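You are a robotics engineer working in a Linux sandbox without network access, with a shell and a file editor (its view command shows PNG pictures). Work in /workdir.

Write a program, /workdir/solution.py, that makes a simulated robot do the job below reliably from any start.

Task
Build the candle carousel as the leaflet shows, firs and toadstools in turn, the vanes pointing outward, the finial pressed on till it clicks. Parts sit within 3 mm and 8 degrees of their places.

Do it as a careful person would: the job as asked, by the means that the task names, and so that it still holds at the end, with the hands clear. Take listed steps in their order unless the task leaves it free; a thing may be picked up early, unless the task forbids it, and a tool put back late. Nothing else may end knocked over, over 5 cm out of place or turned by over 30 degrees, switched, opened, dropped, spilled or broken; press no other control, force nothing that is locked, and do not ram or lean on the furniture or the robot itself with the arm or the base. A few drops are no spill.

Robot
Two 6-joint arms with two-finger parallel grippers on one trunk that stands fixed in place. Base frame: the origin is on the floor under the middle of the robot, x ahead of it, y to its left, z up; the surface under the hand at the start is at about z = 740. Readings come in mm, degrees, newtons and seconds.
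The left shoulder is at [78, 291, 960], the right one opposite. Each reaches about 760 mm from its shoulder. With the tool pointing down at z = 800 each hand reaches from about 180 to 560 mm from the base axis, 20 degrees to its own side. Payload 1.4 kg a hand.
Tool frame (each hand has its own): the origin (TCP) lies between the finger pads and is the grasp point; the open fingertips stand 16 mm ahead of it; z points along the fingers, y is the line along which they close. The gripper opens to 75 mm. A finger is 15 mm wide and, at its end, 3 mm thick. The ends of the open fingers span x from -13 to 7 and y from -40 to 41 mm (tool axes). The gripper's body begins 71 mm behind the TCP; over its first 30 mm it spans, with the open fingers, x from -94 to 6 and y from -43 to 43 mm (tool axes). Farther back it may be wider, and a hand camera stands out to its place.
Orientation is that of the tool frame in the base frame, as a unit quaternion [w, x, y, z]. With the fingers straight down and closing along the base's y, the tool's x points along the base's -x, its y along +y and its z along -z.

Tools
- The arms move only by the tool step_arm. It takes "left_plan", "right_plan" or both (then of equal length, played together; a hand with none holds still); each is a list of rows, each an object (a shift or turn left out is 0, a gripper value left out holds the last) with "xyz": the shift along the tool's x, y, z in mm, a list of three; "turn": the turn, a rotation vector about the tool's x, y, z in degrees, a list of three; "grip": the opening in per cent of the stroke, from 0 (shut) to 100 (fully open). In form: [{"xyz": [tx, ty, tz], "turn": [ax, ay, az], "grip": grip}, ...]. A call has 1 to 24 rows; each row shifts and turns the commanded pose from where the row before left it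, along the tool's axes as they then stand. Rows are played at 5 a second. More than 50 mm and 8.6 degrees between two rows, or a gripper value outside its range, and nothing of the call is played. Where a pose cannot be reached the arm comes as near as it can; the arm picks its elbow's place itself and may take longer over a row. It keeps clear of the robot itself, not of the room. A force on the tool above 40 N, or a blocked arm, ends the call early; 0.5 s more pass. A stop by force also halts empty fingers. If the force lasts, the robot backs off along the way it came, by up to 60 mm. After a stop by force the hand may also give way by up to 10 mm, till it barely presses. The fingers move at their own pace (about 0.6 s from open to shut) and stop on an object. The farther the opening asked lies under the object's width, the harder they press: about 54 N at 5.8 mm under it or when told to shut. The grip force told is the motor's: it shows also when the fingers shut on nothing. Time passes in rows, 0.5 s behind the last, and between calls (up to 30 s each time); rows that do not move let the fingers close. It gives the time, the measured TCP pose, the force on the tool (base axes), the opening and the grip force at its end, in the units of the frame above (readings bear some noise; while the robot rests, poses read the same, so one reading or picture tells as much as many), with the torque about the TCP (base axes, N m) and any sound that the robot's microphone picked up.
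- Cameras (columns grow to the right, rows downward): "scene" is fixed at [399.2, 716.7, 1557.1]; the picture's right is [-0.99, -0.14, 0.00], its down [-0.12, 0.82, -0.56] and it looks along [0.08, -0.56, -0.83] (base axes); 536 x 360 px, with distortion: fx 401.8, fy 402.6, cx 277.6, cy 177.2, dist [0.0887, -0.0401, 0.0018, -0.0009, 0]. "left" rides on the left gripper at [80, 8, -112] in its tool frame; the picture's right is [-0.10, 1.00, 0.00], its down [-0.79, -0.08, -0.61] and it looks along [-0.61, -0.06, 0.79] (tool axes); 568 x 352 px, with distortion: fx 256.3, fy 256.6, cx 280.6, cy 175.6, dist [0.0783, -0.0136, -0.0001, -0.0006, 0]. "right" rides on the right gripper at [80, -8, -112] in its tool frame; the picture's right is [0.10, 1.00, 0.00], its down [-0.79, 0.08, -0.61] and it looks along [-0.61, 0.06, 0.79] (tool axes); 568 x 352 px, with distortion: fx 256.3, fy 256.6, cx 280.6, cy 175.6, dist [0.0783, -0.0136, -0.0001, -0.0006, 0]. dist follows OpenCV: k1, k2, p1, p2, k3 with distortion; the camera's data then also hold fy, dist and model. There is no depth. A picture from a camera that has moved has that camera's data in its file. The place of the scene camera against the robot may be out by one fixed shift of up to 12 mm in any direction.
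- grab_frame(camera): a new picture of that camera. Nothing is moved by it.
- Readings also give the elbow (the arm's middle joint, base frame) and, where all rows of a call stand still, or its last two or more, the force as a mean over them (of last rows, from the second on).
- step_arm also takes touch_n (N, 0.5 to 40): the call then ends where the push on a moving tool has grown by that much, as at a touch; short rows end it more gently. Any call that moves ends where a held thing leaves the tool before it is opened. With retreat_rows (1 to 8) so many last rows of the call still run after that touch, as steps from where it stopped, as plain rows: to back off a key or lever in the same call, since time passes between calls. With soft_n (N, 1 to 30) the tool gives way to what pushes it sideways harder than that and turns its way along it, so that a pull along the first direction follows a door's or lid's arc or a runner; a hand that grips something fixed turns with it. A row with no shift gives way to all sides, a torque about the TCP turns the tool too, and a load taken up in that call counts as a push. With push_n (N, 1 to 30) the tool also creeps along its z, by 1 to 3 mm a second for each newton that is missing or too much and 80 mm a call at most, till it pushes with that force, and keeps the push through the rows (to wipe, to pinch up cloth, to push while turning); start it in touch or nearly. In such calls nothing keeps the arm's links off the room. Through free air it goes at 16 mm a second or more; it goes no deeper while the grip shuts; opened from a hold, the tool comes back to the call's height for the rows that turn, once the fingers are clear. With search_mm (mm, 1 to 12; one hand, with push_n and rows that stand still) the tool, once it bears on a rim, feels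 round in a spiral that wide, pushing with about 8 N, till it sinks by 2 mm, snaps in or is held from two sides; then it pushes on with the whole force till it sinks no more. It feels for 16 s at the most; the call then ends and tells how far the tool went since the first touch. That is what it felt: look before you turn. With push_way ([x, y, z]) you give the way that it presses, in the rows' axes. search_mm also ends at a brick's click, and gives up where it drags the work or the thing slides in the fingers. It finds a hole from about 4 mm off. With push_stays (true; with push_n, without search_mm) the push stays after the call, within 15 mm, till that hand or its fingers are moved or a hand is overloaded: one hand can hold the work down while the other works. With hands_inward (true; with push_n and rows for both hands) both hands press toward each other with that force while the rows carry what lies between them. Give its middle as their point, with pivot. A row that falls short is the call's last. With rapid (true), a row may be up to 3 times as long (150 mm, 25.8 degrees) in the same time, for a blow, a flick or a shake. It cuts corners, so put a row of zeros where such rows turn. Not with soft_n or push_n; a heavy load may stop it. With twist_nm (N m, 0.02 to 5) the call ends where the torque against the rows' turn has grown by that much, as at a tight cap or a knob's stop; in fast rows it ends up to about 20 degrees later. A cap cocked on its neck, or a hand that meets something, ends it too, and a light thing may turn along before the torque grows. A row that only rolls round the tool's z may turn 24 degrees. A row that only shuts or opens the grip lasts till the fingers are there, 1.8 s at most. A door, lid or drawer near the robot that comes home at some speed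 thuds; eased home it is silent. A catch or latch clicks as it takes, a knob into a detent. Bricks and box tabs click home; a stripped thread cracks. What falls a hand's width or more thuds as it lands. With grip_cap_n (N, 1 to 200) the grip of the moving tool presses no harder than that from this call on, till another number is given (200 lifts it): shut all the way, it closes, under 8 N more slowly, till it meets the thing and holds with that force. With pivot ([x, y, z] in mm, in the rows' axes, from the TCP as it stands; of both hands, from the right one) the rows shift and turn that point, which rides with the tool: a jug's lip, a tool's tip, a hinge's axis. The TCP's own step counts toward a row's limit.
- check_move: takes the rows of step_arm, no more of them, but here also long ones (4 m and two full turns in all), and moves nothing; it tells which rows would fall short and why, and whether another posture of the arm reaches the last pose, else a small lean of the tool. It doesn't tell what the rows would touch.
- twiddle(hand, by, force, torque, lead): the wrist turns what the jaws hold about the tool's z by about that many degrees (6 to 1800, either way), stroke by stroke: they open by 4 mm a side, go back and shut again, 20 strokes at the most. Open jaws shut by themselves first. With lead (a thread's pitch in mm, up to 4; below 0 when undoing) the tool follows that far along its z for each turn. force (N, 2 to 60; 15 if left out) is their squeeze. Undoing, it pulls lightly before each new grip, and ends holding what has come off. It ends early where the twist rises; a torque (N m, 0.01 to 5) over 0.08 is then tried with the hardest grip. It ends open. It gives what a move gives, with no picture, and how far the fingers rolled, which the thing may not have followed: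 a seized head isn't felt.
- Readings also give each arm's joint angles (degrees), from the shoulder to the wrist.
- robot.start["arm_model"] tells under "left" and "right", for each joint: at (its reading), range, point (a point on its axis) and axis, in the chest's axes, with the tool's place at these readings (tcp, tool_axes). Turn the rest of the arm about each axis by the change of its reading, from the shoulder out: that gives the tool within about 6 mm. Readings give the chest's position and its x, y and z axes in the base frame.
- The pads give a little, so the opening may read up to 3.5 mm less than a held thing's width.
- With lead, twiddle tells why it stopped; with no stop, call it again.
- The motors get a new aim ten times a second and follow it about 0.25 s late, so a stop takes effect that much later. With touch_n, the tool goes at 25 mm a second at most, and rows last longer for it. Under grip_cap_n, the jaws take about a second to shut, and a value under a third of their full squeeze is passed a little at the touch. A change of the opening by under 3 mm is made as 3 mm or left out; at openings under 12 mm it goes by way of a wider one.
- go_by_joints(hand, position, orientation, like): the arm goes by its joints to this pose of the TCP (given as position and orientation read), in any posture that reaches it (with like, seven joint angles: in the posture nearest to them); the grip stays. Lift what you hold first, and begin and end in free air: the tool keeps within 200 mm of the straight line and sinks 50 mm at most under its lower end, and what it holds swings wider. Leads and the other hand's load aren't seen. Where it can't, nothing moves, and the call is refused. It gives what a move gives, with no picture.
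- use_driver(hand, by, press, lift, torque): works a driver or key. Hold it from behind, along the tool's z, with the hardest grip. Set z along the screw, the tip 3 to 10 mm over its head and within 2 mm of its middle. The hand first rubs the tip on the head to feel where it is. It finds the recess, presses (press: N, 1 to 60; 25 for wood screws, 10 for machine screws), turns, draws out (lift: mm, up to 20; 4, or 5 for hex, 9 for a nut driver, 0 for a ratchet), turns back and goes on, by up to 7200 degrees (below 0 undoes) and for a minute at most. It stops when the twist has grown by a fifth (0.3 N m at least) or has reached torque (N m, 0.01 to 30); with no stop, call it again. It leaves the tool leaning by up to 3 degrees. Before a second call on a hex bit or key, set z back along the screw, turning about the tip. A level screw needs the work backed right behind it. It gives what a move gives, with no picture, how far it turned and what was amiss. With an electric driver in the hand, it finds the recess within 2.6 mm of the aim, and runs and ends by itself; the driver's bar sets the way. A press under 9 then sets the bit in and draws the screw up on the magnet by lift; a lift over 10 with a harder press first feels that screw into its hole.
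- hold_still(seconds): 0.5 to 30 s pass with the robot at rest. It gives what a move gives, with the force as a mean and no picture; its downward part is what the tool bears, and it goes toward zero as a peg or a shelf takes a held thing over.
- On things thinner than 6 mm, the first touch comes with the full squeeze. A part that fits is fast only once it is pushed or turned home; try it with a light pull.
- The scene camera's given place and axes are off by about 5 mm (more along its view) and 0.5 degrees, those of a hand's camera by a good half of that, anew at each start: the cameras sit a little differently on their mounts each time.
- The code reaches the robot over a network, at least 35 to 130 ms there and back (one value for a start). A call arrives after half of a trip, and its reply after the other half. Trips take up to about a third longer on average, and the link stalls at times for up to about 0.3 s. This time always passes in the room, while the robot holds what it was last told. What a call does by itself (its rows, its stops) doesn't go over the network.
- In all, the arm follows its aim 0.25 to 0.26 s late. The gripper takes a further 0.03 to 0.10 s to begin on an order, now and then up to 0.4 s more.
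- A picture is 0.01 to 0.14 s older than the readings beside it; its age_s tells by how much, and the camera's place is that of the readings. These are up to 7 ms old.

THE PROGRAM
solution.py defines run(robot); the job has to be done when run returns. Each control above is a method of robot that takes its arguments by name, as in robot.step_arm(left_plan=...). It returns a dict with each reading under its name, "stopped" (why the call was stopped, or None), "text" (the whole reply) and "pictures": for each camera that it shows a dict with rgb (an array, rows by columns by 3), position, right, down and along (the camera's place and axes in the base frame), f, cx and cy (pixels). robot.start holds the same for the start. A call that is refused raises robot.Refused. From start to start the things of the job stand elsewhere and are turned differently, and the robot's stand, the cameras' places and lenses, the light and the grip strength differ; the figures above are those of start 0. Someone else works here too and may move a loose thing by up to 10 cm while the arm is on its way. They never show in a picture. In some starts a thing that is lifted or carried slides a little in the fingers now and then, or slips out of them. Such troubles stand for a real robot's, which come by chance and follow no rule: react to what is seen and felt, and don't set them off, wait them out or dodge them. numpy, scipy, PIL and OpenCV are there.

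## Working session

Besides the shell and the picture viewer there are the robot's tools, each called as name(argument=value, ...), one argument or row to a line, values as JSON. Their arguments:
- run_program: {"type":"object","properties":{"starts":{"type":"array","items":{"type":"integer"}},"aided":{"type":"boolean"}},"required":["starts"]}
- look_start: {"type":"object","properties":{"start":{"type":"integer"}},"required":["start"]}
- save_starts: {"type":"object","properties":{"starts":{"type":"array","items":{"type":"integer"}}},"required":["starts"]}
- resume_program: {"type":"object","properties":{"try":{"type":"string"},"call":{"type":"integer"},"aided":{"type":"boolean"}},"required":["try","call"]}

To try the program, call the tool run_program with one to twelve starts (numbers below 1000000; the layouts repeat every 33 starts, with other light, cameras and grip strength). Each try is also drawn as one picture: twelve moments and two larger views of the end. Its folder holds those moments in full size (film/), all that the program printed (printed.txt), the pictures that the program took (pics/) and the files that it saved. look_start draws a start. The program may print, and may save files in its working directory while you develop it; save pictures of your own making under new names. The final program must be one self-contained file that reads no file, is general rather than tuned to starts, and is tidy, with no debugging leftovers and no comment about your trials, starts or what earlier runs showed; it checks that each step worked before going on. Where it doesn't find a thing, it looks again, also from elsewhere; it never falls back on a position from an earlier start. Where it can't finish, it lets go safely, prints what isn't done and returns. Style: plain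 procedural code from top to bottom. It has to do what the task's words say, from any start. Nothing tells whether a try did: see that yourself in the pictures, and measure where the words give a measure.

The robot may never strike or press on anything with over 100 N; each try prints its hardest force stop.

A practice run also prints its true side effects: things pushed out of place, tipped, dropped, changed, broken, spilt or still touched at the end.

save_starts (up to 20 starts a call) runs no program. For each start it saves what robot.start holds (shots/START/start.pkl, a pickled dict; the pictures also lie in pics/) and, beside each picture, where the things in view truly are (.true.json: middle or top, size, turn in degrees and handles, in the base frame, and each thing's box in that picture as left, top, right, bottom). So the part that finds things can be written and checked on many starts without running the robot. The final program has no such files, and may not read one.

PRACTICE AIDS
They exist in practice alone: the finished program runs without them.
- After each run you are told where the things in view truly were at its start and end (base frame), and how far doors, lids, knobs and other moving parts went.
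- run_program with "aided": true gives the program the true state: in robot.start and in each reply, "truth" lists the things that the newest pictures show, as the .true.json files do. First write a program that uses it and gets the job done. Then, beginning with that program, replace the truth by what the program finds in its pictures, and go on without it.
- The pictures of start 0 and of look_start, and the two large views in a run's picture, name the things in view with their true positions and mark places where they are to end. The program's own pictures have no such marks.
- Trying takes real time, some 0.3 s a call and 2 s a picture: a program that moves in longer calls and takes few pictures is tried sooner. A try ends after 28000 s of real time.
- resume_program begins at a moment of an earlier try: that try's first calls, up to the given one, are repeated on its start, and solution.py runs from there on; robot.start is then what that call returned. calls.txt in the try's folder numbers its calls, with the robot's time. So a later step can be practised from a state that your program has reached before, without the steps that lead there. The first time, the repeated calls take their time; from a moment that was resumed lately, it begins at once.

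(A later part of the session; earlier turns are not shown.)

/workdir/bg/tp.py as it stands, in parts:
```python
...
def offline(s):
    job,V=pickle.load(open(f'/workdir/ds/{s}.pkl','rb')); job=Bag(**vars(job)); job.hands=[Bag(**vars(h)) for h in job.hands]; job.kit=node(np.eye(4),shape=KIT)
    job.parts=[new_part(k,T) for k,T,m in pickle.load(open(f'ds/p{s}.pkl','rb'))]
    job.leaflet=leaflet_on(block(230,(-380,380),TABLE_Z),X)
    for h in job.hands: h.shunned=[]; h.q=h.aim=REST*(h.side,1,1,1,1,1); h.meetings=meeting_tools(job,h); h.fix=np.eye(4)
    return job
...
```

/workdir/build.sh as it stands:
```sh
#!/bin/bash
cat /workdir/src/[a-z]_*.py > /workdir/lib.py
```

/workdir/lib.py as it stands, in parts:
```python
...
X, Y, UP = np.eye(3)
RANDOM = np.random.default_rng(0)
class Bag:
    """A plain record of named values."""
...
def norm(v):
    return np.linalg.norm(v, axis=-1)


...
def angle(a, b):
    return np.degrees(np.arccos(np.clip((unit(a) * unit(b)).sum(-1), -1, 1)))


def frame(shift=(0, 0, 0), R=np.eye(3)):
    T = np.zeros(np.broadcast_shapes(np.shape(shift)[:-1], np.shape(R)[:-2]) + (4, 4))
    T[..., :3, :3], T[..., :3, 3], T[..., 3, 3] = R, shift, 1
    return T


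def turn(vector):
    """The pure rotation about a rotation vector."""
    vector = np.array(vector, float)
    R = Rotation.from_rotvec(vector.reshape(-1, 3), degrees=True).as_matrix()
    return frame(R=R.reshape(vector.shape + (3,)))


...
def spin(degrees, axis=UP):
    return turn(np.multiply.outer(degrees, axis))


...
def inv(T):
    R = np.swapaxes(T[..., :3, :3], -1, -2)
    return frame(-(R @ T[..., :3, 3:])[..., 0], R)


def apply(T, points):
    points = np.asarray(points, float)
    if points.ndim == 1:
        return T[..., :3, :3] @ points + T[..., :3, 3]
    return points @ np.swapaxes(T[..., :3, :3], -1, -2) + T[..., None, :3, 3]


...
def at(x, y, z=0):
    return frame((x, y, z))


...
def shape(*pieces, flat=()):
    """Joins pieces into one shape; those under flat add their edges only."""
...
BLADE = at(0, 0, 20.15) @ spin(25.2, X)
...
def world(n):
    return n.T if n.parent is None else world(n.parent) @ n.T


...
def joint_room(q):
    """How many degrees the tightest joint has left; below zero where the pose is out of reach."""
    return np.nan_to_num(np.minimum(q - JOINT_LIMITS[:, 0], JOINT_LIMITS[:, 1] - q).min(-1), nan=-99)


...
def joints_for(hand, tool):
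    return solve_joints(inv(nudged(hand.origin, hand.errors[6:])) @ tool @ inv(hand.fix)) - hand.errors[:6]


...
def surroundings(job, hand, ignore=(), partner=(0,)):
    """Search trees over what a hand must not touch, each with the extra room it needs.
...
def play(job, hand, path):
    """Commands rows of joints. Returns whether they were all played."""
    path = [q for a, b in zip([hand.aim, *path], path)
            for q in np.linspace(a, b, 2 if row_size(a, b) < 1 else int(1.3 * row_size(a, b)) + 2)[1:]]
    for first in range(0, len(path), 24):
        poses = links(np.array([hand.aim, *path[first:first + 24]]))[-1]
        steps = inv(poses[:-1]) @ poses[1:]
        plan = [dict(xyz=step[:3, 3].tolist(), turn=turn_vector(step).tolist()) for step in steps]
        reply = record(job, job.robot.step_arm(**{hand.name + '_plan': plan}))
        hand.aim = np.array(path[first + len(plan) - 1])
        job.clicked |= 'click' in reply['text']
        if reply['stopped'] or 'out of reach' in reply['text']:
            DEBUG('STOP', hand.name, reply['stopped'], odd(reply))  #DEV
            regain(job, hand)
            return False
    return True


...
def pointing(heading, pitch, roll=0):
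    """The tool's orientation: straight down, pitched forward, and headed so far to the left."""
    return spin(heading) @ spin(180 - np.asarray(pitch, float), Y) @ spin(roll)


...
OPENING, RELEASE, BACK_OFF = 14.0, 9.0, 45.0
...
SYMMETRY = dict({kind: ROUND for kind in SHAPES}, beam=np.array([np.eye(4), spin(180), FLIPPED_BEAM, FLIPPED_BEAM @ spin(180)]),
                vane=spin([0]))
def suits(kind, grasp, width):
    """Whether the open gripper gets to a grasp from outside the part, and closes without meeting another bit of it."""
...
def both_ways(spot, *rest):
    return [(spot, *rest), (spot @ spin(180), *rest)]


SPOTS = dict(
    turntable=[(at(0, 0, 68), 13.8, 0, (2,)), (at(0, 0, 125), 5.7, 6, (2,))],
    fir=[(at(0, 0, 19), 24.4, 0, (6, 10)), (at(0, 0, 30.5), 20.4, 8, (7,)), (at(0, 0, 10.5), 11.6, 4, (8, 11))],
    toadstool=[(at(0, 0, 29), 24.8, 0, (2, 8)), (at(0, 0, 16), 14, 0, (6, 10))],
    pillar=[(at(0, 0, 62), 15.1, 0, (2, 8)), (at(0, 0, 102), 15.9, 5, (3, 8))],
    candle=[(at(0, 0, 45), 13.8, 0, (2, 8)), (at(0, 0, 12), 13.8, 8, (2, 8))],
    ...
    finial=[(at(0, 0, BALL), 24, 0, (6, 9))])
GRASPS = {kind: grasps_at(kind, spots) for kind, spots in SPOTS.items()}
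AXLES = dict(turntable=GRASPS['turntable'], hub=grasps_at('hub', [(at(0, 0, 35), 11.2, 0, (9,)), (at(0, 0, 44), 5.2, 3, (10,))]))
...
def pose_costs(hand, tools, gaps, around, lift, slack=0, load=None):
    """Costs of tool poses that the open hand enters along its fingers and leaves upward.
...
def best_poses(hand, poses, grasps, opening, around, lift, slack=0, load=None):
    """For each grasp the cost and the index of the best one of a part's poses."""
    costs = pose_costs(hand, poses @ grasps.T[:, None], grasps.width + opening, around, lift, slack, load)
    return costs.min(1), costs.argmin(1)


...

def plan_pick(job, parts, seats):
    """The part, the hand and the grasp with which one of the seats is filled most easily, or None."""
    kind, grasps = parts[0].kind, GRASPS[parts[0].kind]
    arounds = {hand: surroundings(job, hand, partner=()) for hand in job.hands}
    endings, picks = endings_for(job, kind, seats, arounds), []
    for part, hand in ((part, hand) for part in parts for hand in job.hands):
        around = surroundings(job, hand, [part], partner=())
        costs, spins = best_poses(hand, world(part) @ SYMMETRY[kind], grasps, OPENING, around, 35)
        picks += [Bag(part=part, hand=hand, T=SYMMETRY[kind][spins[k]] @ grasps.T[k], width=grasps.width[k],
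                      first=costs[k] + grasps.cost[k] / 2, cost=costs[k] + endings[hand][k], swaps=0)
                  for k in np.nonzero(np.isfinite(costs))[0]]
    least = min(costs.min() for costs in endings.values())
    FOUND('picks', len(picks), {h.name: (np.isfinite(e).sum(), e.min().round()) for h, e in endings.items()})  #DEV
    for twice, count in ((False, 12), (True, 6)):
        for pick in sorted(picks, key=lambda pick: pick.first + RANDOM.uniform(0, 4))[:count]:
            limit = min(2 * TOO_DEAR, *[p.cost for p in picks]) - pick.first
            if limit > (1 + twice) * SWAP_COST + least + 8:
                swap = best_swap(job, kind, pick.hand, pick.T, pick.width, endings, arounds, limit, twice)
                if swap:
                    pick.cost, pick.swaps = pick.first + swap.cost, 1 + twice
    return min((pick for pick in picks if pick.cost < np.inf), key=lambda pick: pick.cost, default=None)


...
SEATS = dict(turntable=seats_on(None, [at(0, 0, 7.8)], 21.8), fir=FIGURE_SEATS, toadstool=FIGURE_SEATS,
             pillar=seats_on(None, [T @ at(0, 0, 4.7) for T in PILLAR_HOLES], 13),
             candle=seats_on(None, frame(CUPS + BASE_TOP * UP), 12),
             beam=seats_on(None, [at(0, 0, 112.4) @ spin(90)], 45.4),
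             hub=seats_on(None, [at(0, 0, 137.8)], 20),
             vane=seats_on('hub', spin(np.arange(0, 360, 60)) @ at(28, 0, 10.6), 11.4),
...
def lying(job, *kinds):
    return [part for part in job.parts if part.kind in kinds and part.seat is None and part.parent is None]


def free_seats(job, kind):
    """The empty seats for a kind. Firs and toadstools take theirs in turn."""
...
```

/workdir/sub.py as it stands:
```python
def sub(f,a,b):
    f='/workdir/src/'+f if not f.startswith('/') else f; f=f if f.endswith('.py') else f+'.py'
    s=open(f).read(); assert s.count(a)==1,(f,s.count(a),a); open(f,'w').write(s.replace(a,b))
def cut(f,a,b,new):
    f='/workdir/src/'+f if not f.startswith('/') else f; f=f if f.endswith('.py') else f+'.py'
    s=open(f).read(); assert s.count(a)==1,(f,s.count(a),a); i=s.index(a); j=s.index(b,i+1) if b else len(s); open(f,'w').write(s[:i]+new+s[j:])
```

```bash
cd /workdir; export OMP_NUM_THREADS=1 OPENBLAS_NUM_THREADS=1; python3 - <<'E'
from sub import *
sub('e_move',"job.clicked |= 'click' in reply['text']","job.clicked |= 'snap' in reply['text'] or 'click' in reply['text']")
E
./build.sh; cp bg/ds/p*.pkl ds/ 2>/dev/null; ls -la bg/ds | head -3; cat > tv.py <<'E'
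"""For each vane of a layout: number of feasible picks, with everything else built and the other vanes gone."""
from tp import *
def built(s,upto='vane'):
    job=offline(s)
    for kind in SEATS:
        if kind==upto: break
        for p in lying(job,kind):
            g=free_seats(job,kind)[0]; p.T,p.parent,p.seat=g.T,g.parent,g
    return job
def picks_of(job,part,slack=0,ignore=()):
    out=[]
    for hand in job.hands:
        G=GRASPS[part.kind]; around=surroundings(job,hand,[part,*ignore],partner=())
        costs,spins=best_poses(hand,world(part)@SYMMETRY[part.kind],G,OPENING,around,35,slack)
        out+=[(hand.name[0],k,costs[k]) for k in np.nonzero(np.isfinite(costs))[0]]
    return out
if __name__=='__main__':
  for s in map(int,sys.argv[1:]):
    job=built(s); V=lying(job,'vane'); out=f'{s} {-job.stand.T[:2,3].round()}:'
    for p in V:
        P=picks_of(job,p,0,V)
        if len(P)<12:
            G=GRASPS['vane']; out+=f"\n   {apply(p.T,p.shape.middle).round()} up{p.T[2,:3].round(2)} head {np.degrees(np.arctan2(*p.T[1::-1,0])):.0f}: {len(P)} {dict(collections.Counter(h+str(G.width[k]) for h,k,c in P))} slack2: {len(picks_of(job,p,2,V))}"
    print(out,flush=True)
E
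sed -i '2i import collections' tv.py; (python3 tv.py 0 1 2 3 4 5 6 7 8 9 10 11 12 13 14 15 16 > /tmp/a.txt &  python3 tv.py 17 18 19 20 21 22 23 24 25 26 27 28 29 30 31 32 > /tmp/b.txt; wait); cat /tmp/a.txt /tmp/b.txt
```

```text
lrwxrwxrwx 1 agent agent 11 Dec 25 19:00 bg/ds -> /workdir/ds
0 [437.  66.]:
   [ 114. -146.    4.] up[0. 0. 1.] head 174: 2 {'r11.6': 2} slack2: 2
1 [537.  14.]:
   [ -97. -302.   10.] up[ 0.09 -0.95  0.31] head 117: 0 {} slack2: 0
   [ 126. -168.    1.] up[-0.33 -0.38  0.86] head 63: 4 {'r11.6': 4} slack2: 6
   [ 106. -351.    2.] up[-0.34 -0.36  0.87] head 17: 4 {'r11.6': 4} slack2: 4
2 [390. 165.]:
   [ -77. -303.    8.] up[-0.18 -0.09  0.98] head -21: 9 {'l11.6': 3, 'r11.6': 6} slack2: 10
3 [486. 165.]:
   [-175. -336.   10.] up[ 0.08 -0.95  0.3 ] head 86: 3 {'l2.0': 3} slack2: 15
   [ 103. -147.    2.] up[-0.29 -0.62  0.73] head -38: 0 {} slack2: 0
4 [538.  17.]:
   [-178. -377.    1.] up[-0.08 -0.47  0.88] head 95: 11 {'r11.6': 11} slack2: 16
   [  95. -181.    8.] up[ 0.12 -0.36  0.93] head 139: 0 {} slack2: 3
   [ -85. -404.   -0.] up[-0.14  0.04  0.99] head -1: 8 {'r11.6': 8} slack2: 8
5 [588.  16.]:
   [  77. -160.   11.] up[-0.05 -0.51  0.86] head 31: 2 {'r36.0': 2} slack2: 3
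   [  70. -432.    1.] up[-0.1   0.43 -0.9 ] head -178: 1 {'r5.9': 1} slack2: 1
   [-121. -408.    2.] up[-0.34 -0.35  0.87] head -26: 8 {'r11.6': 8} slack2: 8
6 [537.  17.]:
   [ 101. -290.    2.] up[-0.32 -0.22  0.92] head 31: 0 {} slack2: 5
7 [439. 164.]:
   [  30. -160.   10.] up[ 0.08 -0.95  0.29] head 74: 0 {} slack2: 1
   [ -58. -428.   -3.] up[-0.2  -0.46  0.86] head 164: 7 {'r11.6': 7} slack2: 8
   [ 114. -196.    1.] up[-0.08 -0.47  0.88] head 125: 6 {'r11.6': 6} slack2: 13
8 [538. 165.]:
   [ -79. -338.   10.] up[ 0.08 -0.95  0.3 ] head 93: 0 {} slack2: 0
   [ 103. -150.    4.] up[-0.23 -0.88  0.42] head -47: 0 {} slack2: 0
9 [488. 113.]:
   [-201.  -84.   10.] up[ 0.08 -0.95  0.3 ] head -97: 0 {} slack2: 0
   [  18. -415.    1.] up[ 0.1  -0.94  0.33] head 166: 4 {'r2.0': 4} slack2: 18
10 [537. 164.]:
   [  71. -342.   10.] up[ 0.08 -0.95  0.3 ] head 93: 0 {} slack2: 0
   [ 136. -231.    5.] up[-0.05 -0.96  0.29] head 17: 2 {'r2.0': 2} slack2: 2
11 [488.  65.]:
   [ -15. -338.   10.] up[ 0.08 -0.95  0.29] head 72: 0 {} slack2: 0
   [ -66. -207.    6.] up[-0.21 -0.5   0.84] head -63: 0 {} slack2: 3
   [ 160. -145.    0.] up[-0.11  0.4  -0.91] head -66: 2 {'r5.9': 2} slack2: 2
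12 [537.  14.]:
   [-137. -408.    5.] up[ 0.22 -0.89  0.39] head 113: 8 {'r2.0': 8} slack2: 17
13 [437.  66.]:
   [-158. -386.    2.] up[-0.11 -0.4   0.91] head 32: 1 {'r11.6': 1} slack2: 4
   [  90. -154.   12.] up[ 0.15 -0.99  0.02] head 93: 0 {} slack2: 0
14 [488.  65.]:
   [ 108. -350.    1.] up[-0.07 -0.49  0.87] head 133: 0 {} slack2: 2
15 [437.  65.]:
   [ 124. -157.    2.] up[-0.28 -0.64  0.72] head 34: 0 {} slack2: 1
16 [538. -35.]:
   [-168. -394.    2.] up[-0.07 -0.5   0.86] head 105: 8 {'r11.6': 8} slack2: 9
   [ 132. -201.    5.] up[ 0.14 -0.94 -0.31] head -81: 0 {} slack2: 0
17 [489.  12.]:
   [  95. -163.   10.] up[ 0.07 -0.95  0.31] head 72: 0 {} slack2: 0
   [ -52. -194.    7.] up[-0.18 -0.58  0.79] head -106: 1 {'r11.6': 1} slack2: 1
   [  38. -328.    6.] up[-0.18 -0.58  0.79] head -45: 2 {'r11.6': 2} slack2: 2
18 [537.  65.]:
   [ 109. -355.   10.] up[ 0.08 -0.95  0.29] head 66: 0 {} slack2: 0
   [ 125. -195.   -0.] up[ 0.06 -0.96  0.26] head -112: 1 {'r2.0': 1} slack2: 2
19 [437. 113.]:
   [-198. -258.    1.] up[-0.09 -0.5   0.86] head -1: 0 {} slack2: 2
   [ 133. -172.    5.] up[-0.08 -0.94  0.32] head 14: 11 {'r2.0': 11} slack2: 14
20 [487.  64.]:
21 [540. -32.]:
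   [ 135. -199.    5.] up[-0.06 -0.95  0.32] head 19: 0 {} slack2: 0
   [ 118. -353.    5.] up[-0.05 -0.95  0.3 ] head -65: 10 {'r2.0': 10} slack2: 18
22 [438. 116.]:
   [ 130. -299.    2.] up[-0.28 -0.63  0.72] head 30: 7 {'r11.6': 7} slack2: 7
   [  16. -323.    6.] up[-0.18 -0.6   0.78] head -36: 0 {} slack2: 6
   [ 121. -185.    1.] up[-0.33 -0.49  0.81] head 13: 0 {} slack2: 12
23 [538.  66.]:
   [ 115. -307.    1.] up[-0.09 -0.4   0.91] head 98: 8 {'r11.6': 8} slack2: 12
   [ 129. -148.    4.] up[-0.07 -0.95  0.3 ] head -18: 4 {'r2.0': 4} slack2: 7
24 [587.  66.]:
   [-205. -366.    3.] up[-0.28 -0.65  0.71] head 151: 7 {'r11.6': 7} slack2: 8
   [  14. -151.    8.] up[-0.15  0.    0.99] head 114: 0 {} slack2: 0
   [ 115. -353.    3.] up[-0.28 -0.62  0.73] head 11: 4 {'r11.6': 4} slack2: 4
   [ 104. -198.    1.] up[-0.34 -0.4   0.85] head 4: 2 {'r11.6': 2} slack2: 2
25 [488.  15.]:
   [ -50. -342.   10.] up[ 0.09 -0.95  0.29] head 96: 0 {} slack2: 0
   [  95. -342.    4.] up[-0.25 -0.59  0.76] head -40: 0 {} slack2: 4
   [ 133. -164.   -0.] up[ 0.1  -0.94  0.32] head -117: 0 {} slack2: 2
26 [538. 113.]:
   [  -7. -156.   10.] up[ 0.08 -0.95  0.29] head 85: 0 {} slack2: 0
   [ 120. -333.    2.] up[-0.3  -0.56  0.77] head 33: 5 {'r11.6': 5} slack2: 5
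27 [438.  65.]:
   [ -80. -316.   12.] up[-0.05  0.01  1.  ] head 38: 10 {'r11.6': 7, 'r36.0': 3} slack2: 22
   [ 162. -165.    1.] up[-0.11  0.41 -0.91] head -65: 3 {'r5.9': 3} slack2: 3
28 [537.  66.]:
   [-165. -400.    1.] up[-0.08 -0.48  0.88] head 37: 5 {'r11.6': 5} slack2: 7
   [ 127. -165.    2.] up[-0.28 -0.64  0.72] head 47: 2 {'r11.6': 2} slack2: 2
   [  44. -403.    2.] up[-0.3  -0.65  0.7 ] head -76: 0 {} slack2: 0
29 [487. -35.]:
30 [487. 117.]:
   [  78. -128.    9.] up[ 0.07 -0.95  0.31] head 11: 6 {'r2.0': 6} slack2: 9
   [ 112. -244.    4.] up[-0.2  -0.8   0.56] head -32: 0 {} slack2: 0
31 [542. -37.]:
   [  67. -215.    8.] up[-0.06 -0.75  0.65] head 158: 0 {} slack2: 1
   [  80. -356.   10.] up[ 0.07 -0.95  0.31] head -5: 0 {} slack2: 1
   [ 125. -272.    4.] up[-0.08 -0.95  0.3 ] head -33: 2 {'r2.0': 2} slack2: 2
32 [586.  15.]:
   [  93. -205.    4.] up[-0.27 -0.54  0.8 ] head -30: 0 {} slack2: 0
   [ 101. -296.    5.] up[-0.12 -0.92  0.38] head -81: 1 {'r2.0': 1} slack2: 10
```

```bash
cd /workdir; export OMP_NUM_THREADS=1 OPENBLAS_NUM_THREADS=1; python3 - <<'E'
from sub import *
sub('h_plan','''GRASPS = {kind''','''PINCHES = dict(vane=[*both_ways(at(0, 0, 14.5) @ spin(90, X), 25, 6, (7,)), *both_ways(at(0, 0, 20), 11.6, 2, (8,)),
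                     *both_ways(BLADE @ at(26, 0), 23, 6, (8,)), *both_ways(BLADE @ at(44, 0), 30, 6, (8,)),
                     *both_ways(BLADE @ at(44, 0) @ spin(90, X), 2, 5, (12,))])
GRASPS = {kind''')
sub('h_plan','''def plan_pick(job, parts, seats):''','''def exact_picks(hand, part, around):
    grasps, spins = GRASPS[part.kind], SYMMETRY[part.kind]
    costs, best = best_poses(hand, world(part) @ spins, grasps, OPENING, around, 35)
    return [Bag(part=part, hand=hand, T=spins[best[k]] @ grasps.T[k], width=grasps.width[k], number=k,
                effort=costs[k] + grasps.cost[k] / 2) for k in np.nonzero(np.isfinite(costs))[0]]


def skewed_picks(hand, part, around, count=60000):
    """Picks that close somewhat askew on a part. The fingers hold it so, or turn it straight as they shut."""
    spots = SPOTS[part.kind] + PINCHES.get(part.kind, [])
    rows = RANDOM.integers(len(spots), size=count)
    places, widths, costs, depths = (np.array(column)[rows] for column in zip(*[(*spot[:3], spot[3][0]) for spot in spots]))
    places = RANDOM.choice(SYMMETRY[part.kind], count) @ places
    skews, shallow = RANDOM.normal(size=(count, 3)) * (17, 0, 17), RANDOM.uniform(-3, 4, count)
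    approaches = pointing(0, RANDOM.uniform(-180, 180, count)) @ frame(np.outer(np.minimum(depths + shallow, np.maximum(depths, 11.5)), -UP))
    T, costs = places @ turn(skews) @ approaches, costs + 0.35 * norm(skews) + shallow
    tools = world(part) @ T
    some = np.nonzero((norm(skews) < 42) & (tools[:, 2, 2] < -0.5) & (joint_room(joints_for(hand, tools)) > 0))[0][:3000]
    x, y, z = np.moveaxis(apply(inv(T[some]), part.shape.skin), -1, 0)
    within = (z < 15) & (x < 9.5) & (x > 0.94 * z - 19)
    low, high = np.where(within, y, 99).min(1), np.where(within, y, -99).max(1)
    T, spans = T[some] @ frame(np.outer(low + high, Y / 2)), high - low
    costs = costs[some] + np.where((spans > 0) & (spans < widths[some] + 16), 0.3 * abs(spans - widths[some]), np.inf)
    costs += pose_costs(hand, world(part) @ T[:, None], spans + OPENING, around, 35)[:, 0]
    return [Bag(part=part, hand=hand, T=T[k], width=spans[k], number=None, effort=costs[k] + 8,
                straight=Bag(T=places[some[k]] @ approaches[some[k]], width=widths[some[k]]))
            for k in np.argsort(costs)[:60] if costs[k] < np.inf and suits(part.kind, T[k], spans[k])]


def plan_pick(job, parts, seats):''')
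E
./build.sh; cat > tv2.py <<'E'
from tv import *
for s in map(int,sys.argv[1:]):
    job=built(s); V=lying(job,'vane'); out=f'{s} {-job.stand.T[:2,3].round()}:'
    for p in V:
        P=picks_of(job,p,0,V)
        if len(P)<3:
            t=time.time(); R=sorted([k for h in job.hands for k in skewed_picks(h,p,surroundings(job,h,V,partner=()))],key=lambda k:k.effort)
            out+=f"\n   {apply(p.T,p.shape.middle).round()} {len(P)} -> {len(R)} "+' '.join(f"{k.hand.name[0]}{k.straight.width:.0f}/{k.width:.0f}/{angle(k.T[:3,1],k.straight.T[:3,1]):.0f}°c{k.effort:.0f}" for k in R[:3])+f' {time.time()-t:.0f}s'
    print(out,flush=True)
E
(python3 tv2.py 0 1 2 3 4 5 6 7 8 9 10 11 12 13 14 15 16 > /tmp/a.txt &  python3 tv2.py 17 18 19 20 21 22 23 24 25 26 27 28 29 30 31 32 > /tmp/b.txt; wait); cat /tmp/a.txt /tmp/b.txt
```

```text
0 [437.  66.]:
   [ 114. -146.    4.] 2 -> 98 r12/12/1°c9 r12/13/4°c11 r12/12/4°c11 3s
1 [537.  14.]:
   [ -97. -302.   10.] 0 -> 61 r25/27/20°c29 r30/27/25°c32 r25/27/22°c32 1s
2 [390. 165.]:
3 [486. 165.]:
   [ 103. -147.    2.] 0 -> 2 l23/34/26°c38 l23/33/24°c43 1s
4 [538.  17.]:
   [  95. -181.    8.] 0 -> 60 r36/36/12°c22 r36/36/13°c22 r36/36/14°c23 2s
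5 [588.  16.]:
   [  77. -160.   11.] 2 -> 60 r12/15/15°c15 r12/14/11°c16 r12/14/10°c16 3s
   [  70. -432.    1.] 1 -> 60 r6/12/11°c24 r6/12/5°c24 r6/12/10°c24 1s
6 [537.  17.]:
   [ 101. -290.    2.] 0 -> 34 r12/13/10°c23 r12/13/10°c23 r12/15/21°c25 1s
7 [439. 164.]:
   [  30. -160.   10.] 0 -> 29 r2/8/18°c30 r25/27/18°c31 r2/10/24°c31 2s
8 [538. 165.]:
   [ -79. -338.   10.] 0 -> 68 r25/27/15°c27 r2/11/29°c29 r25/27/17°c29 2s
   [ 103. -150.    4.] 0 -> 0  1s
9 [488. 113.]:
   [-201.  -84.   10.] 0 -> 120 r2/8/18°c23 r2/10/21°c24 r2/7/12°c25 4s
10 [537. 164.]:
   [  71. -342.   10.] 0 -> 60 r30/25/32°c32 r23/22/27°c32 r30/29/28°c33 1s
   [ 136. -231.    5.] 2 -> 37 r2/3/4°c21 r2/3/4°c22 r2/5/8°c24 1s
11 [488.  65.]:
   [ -15. -338.   10.] 0 -> 60 r25/26/13°c27 r25/27/18°c28 r25/26/16°c28 2s
   [ -66. -207.    6.] 0 -> 118 r23/26/3°c19 l23/25/2°c19 r23/26/8°c20 3s
   [ 160. -145.    0.] 2 -> 46 r6/12/6°c23 r6/12/5°c24 r6/12/8°c24 1s
12 [537.  14.]:
13 [437.  66.]:
   [-158. -386.    2.] 1 -> 62 r12/12/2°c15 r12/13/6°c16 r12/12/4°c16 1s
   [  90. -154.   12.] 0 -> 60 r25/25/4°c24 r25/26/9°c28 r2/10/17°c28 2s
14 [488.  65.]:
   [ 108. -350.    1.] 0 -> 60 r12/14/13°c24 r12/14/15°c25 r12/16/25°c25 1s
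15 [437.  65.]:
   [ 124. -157.    2.] 0 -> 38 r23/23/19°c26 r23/23/11°c27 r23/23/23°c27 2s
16 [538. -35.]:
   [ 132. -201.    5.] 0 -> 60 r2/10/21°c23 r2/9/19°c24 r2/11/23°c25 2s
17 [489.  12.]:
   [  95. -163.   10.] 0 -> 13 r25/27/29°c33 r25/27/19°c35 r25/27/17°c37 2s
   [ -52. -194.    7.] 1 -> 60 r12/13/7°c20 r12/12/3°c20 r12/13/8°c20 3s
   [  38. -328.    6.] 2 -> 60 r12/13/6°c15 r12/14/9°c16 r12/15/14°c17 2s
18 [537.  65.]:
   [ 109. -355.   10.] 0 -> 23 r36/31/24°c35 r2/17/38°c36 r23/19/36°c36 1s
   [ 125. -195.   -0.] 1 -> 0  0s
19 [437. 113.]:
   [-198. -258.    1.] 0 -> 117 l12/15/15°c16 r12/15/15°c17 r12/15/16°c17 2s
20 [487.  64.]:
21 [540. -32.]:
   [ 135. -199.    5.] 0 -> 42 r2/5/8°c23 r2/4/6°c26 r2/10/22°c26 1s
22 [438. 116.]:
   [  16. -323.    6.] 0 -> 66 r23/26/5°c20 r23/25/4°c21 r23/26/8°c22 2s
   [ 121. -185.    1.] 0 -> 72 r30/30/8°c21 r30/30/11°c23 r30/29/12°c23 3s
23 [538.  66.]:
24 [587.  66.]:
   [  14. -151.    8.] 0 -> 64 r12/17/20°c20 r12/17/20°c20 r12/17/20°c20 2s
   [ 104. -198.    1.] 2 -> 60 r12/13/6°c12 r12/12/4°c13 r12/12/4°c13 2s
25 [488.  15.]:
   [ -50. -342.   10.] 0 -> 60 r2/12/26°c27 r2/13/28°c28 r2/10/22°c28 2s
   [  95. -342.    4.] 0 -> 60 r12/16/20°c21 r12/15/20°c22 r12/17/23°c23 2s
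   [ 133. -164.   -0.] 0 -> 5 r2/13/30°c36 r2/11/24°c39 r2/10/22°c39 1s
26 [538. 113.]:
   [  -7. -156.   10.] 0 -> 19 r25/27/14°c31 r25/27/20°c31 r25/27/21°c32 2s
27 [438.  65.]:
28 [537.  66.]:
   [ 127. -165.    2.] 2 -> 60 r12/12/1°c15 r12/12/4°c16 r12/13/7°c17 2s
   [  44. -403.    2.] 0 -> 60 r12/15/16°c20 r12/17/22°c21 r12/16/22°c23 2s
29 [487. -35.]:
30 [487. 117.]:
   [ 112. -244.    4.] 0 -> 42 l12/17/27°c28 r12/17/26°c28 r12/18/30°c29 1s
31 [542. -37.]:
   [  67. -215.    8.] 0 -> 22 r23/25/23°c29 r12/20/32°c30 r12/20/36°c30 1s
   [  80. -356.   10.] 0 -> 4 r30/23/38°c37 r2/16/38°c38 r2/14/37°c41 0s
   [ 125. -272.    4.] 2 -> 0  0s
32 [586.  15.]:
   [  93. -205.    4.] 0 -> 3 r23/25/8°c29 r25/27/31°c36 r25/24/38°c46 1s
   [ 101. -296.    5.] 1 -> 0  1s
```

```bash
cd /workdir; awk '{print $(NF>0?6:0)}' runs/023_start93/texts.txt | sort | uniq -c | sort -nr | head -4; head -8 runs/023_start93/texts.txt | cut -c1-120; cat runs/022_start*/log.txt | grep " hold vane" | awk '{for(i=1;i<=NF;i++) if($i ~ /\)\]$/){print $(i+2); break}}' | sort -n | uniq -c | head -12 | tr '\n' ';'; grep -h "find_held\|lost\|not in the" runs/022_start*/log.txt | cut -c1-150 | head -20
```

```text
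     40 0.0
      3 [1.1,
      2 [1.0,
      2 [0.9,
982 step_arm ('right_plan', 22) 1839.8 11.2 13.9 [0.3, -1.0, -1.2] [1.8, 0.1, 2.8] []
983 step_arm ('left_plan', 1) 1840.8 0.0 13.9 [-1.0, -1.1, -1.2] [1.8, 0.2, 1.5] []
984 step_arm ('left_plan', 18) 1845.2 0.0 13.9 [1.6, -1.2, -1.0] [1.8, 1.0, 0.7] []
986 step_arm ('left_plan', 13) 1848.7 0.0 13.9 [0.1, 0.3, 1.2] [0.9, 0.3, 0.7] []
987 step_arm ('left_plan', 13) 1851.9 0.0 13.9 [0.1, -0.7, 0.0] [0.7, -0.3, 1.0] []
988 hold_still 1852.9 0.0 13.9 [-0.3, -0.3, -0.4] [0.7, 0.9, 1.6] []
989 step_arm ('left_plan', 13) 1856.1 0.0 13.9 [0.5, -0.7, 1.3] [1.9, 0.3, 1.1] []
990 hold_still 1857.2 0.0 13.9 [0.0, -0.8, 1.7] [0.5, 0.1, 0.7] []
      4 0.9;     70 1.0;     53 1.1;      7 1.2;      4 3.1;      2 3.2;      5 10.5;      7 10.6;     31 10.9;     15 11.0;      8 11.1;      8 11.6; 117 find_held [(0.66), (0.66)] [0.1 0. -0.1 -0.5 0.2 -0.5]
 120 find_held [(0.63), (0.64)] [0.1 -0.1 0. 0.1 0.4 0.5]
 123 find_held [(0.68), (0.67)] [0.2 -0.1 -0.5 -0.7 -1. -0.7]
 126 find_held [(0.68), (0.67)] [-0.1 0.1 0.2 0.5 0.2 0.3]
 129 find_held [(0.63), (0.62)] [0. 0. 0.1 0.2 0.9 0.3]
 132 find_held [(0.61), (0.6), (0.33)] [-0.1 0.1 0.1 0.6 -0.4 0.4]
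 135 find_held [(0.6), (0.4), (0.59)] [-0.1 -0. 0.1 -0.3 -0.3 -0.1]
 165 find_held [(0.53), (0.51)] [-0.1 0. 0. -0.1 0.9 -0.2]
 276 find_held [(0.61), (0.6), (0.58), (0.55)] [-0.2 -0. 0. 0.1 0.4 -0. ]
 279 find_held [(0.63), (0.48), (0.43), (0.65)] [-0.1 -0. 0.2 0.1 0.2 0.2]
 282 find_held [(0.62), (0.46), (0.63), (0.63)] [-0.2 -0. 0.1 -0.1 0.5 -0.2]
 288 find_held [(0.63), (0.58), (0.49), (0.63)] [0. -0. -0. 0.3 -0.2 0.2]
 294 find_held [(0.56), (0.61), (0.51), (0.45)] [-0.7 -0.1 0.5 -0.3 1.3 -0.3]
 297 find_held [(0.61), (0.63), (0.69), (0.61)] [0.3 0.7 -0.3 7.8 -0.6 8.8]
 305 find_held [(0.64), (0.65), (0.47), (0.64)] [0.4 0. -0.3 0.1 -0.7 0. ]
 333 find_held [(0.46), (0.47), (0.47)] [-4.1 -0.3 3.6 -0.4 5.7 -0.4]
 333 find_held [(0.45), (0.46), (0.46), (0.47)] [-0.3 -0. 0.1 0. 0.6 0.1]
 337 find_held [(0.44), (0.44), (0.43), (0.35)] [0.3 0.1 -0.2 0.1 0.3 0.1]
 340 find_held [(0.43), (0.38), (0.45)] [-0.3 -0. 0. 0.2 0.6 0.2]
 343 find_held [(0.44), (0.44), (0.39)] [-0. 0.1 0. 0.4 0.1 0.3]
```

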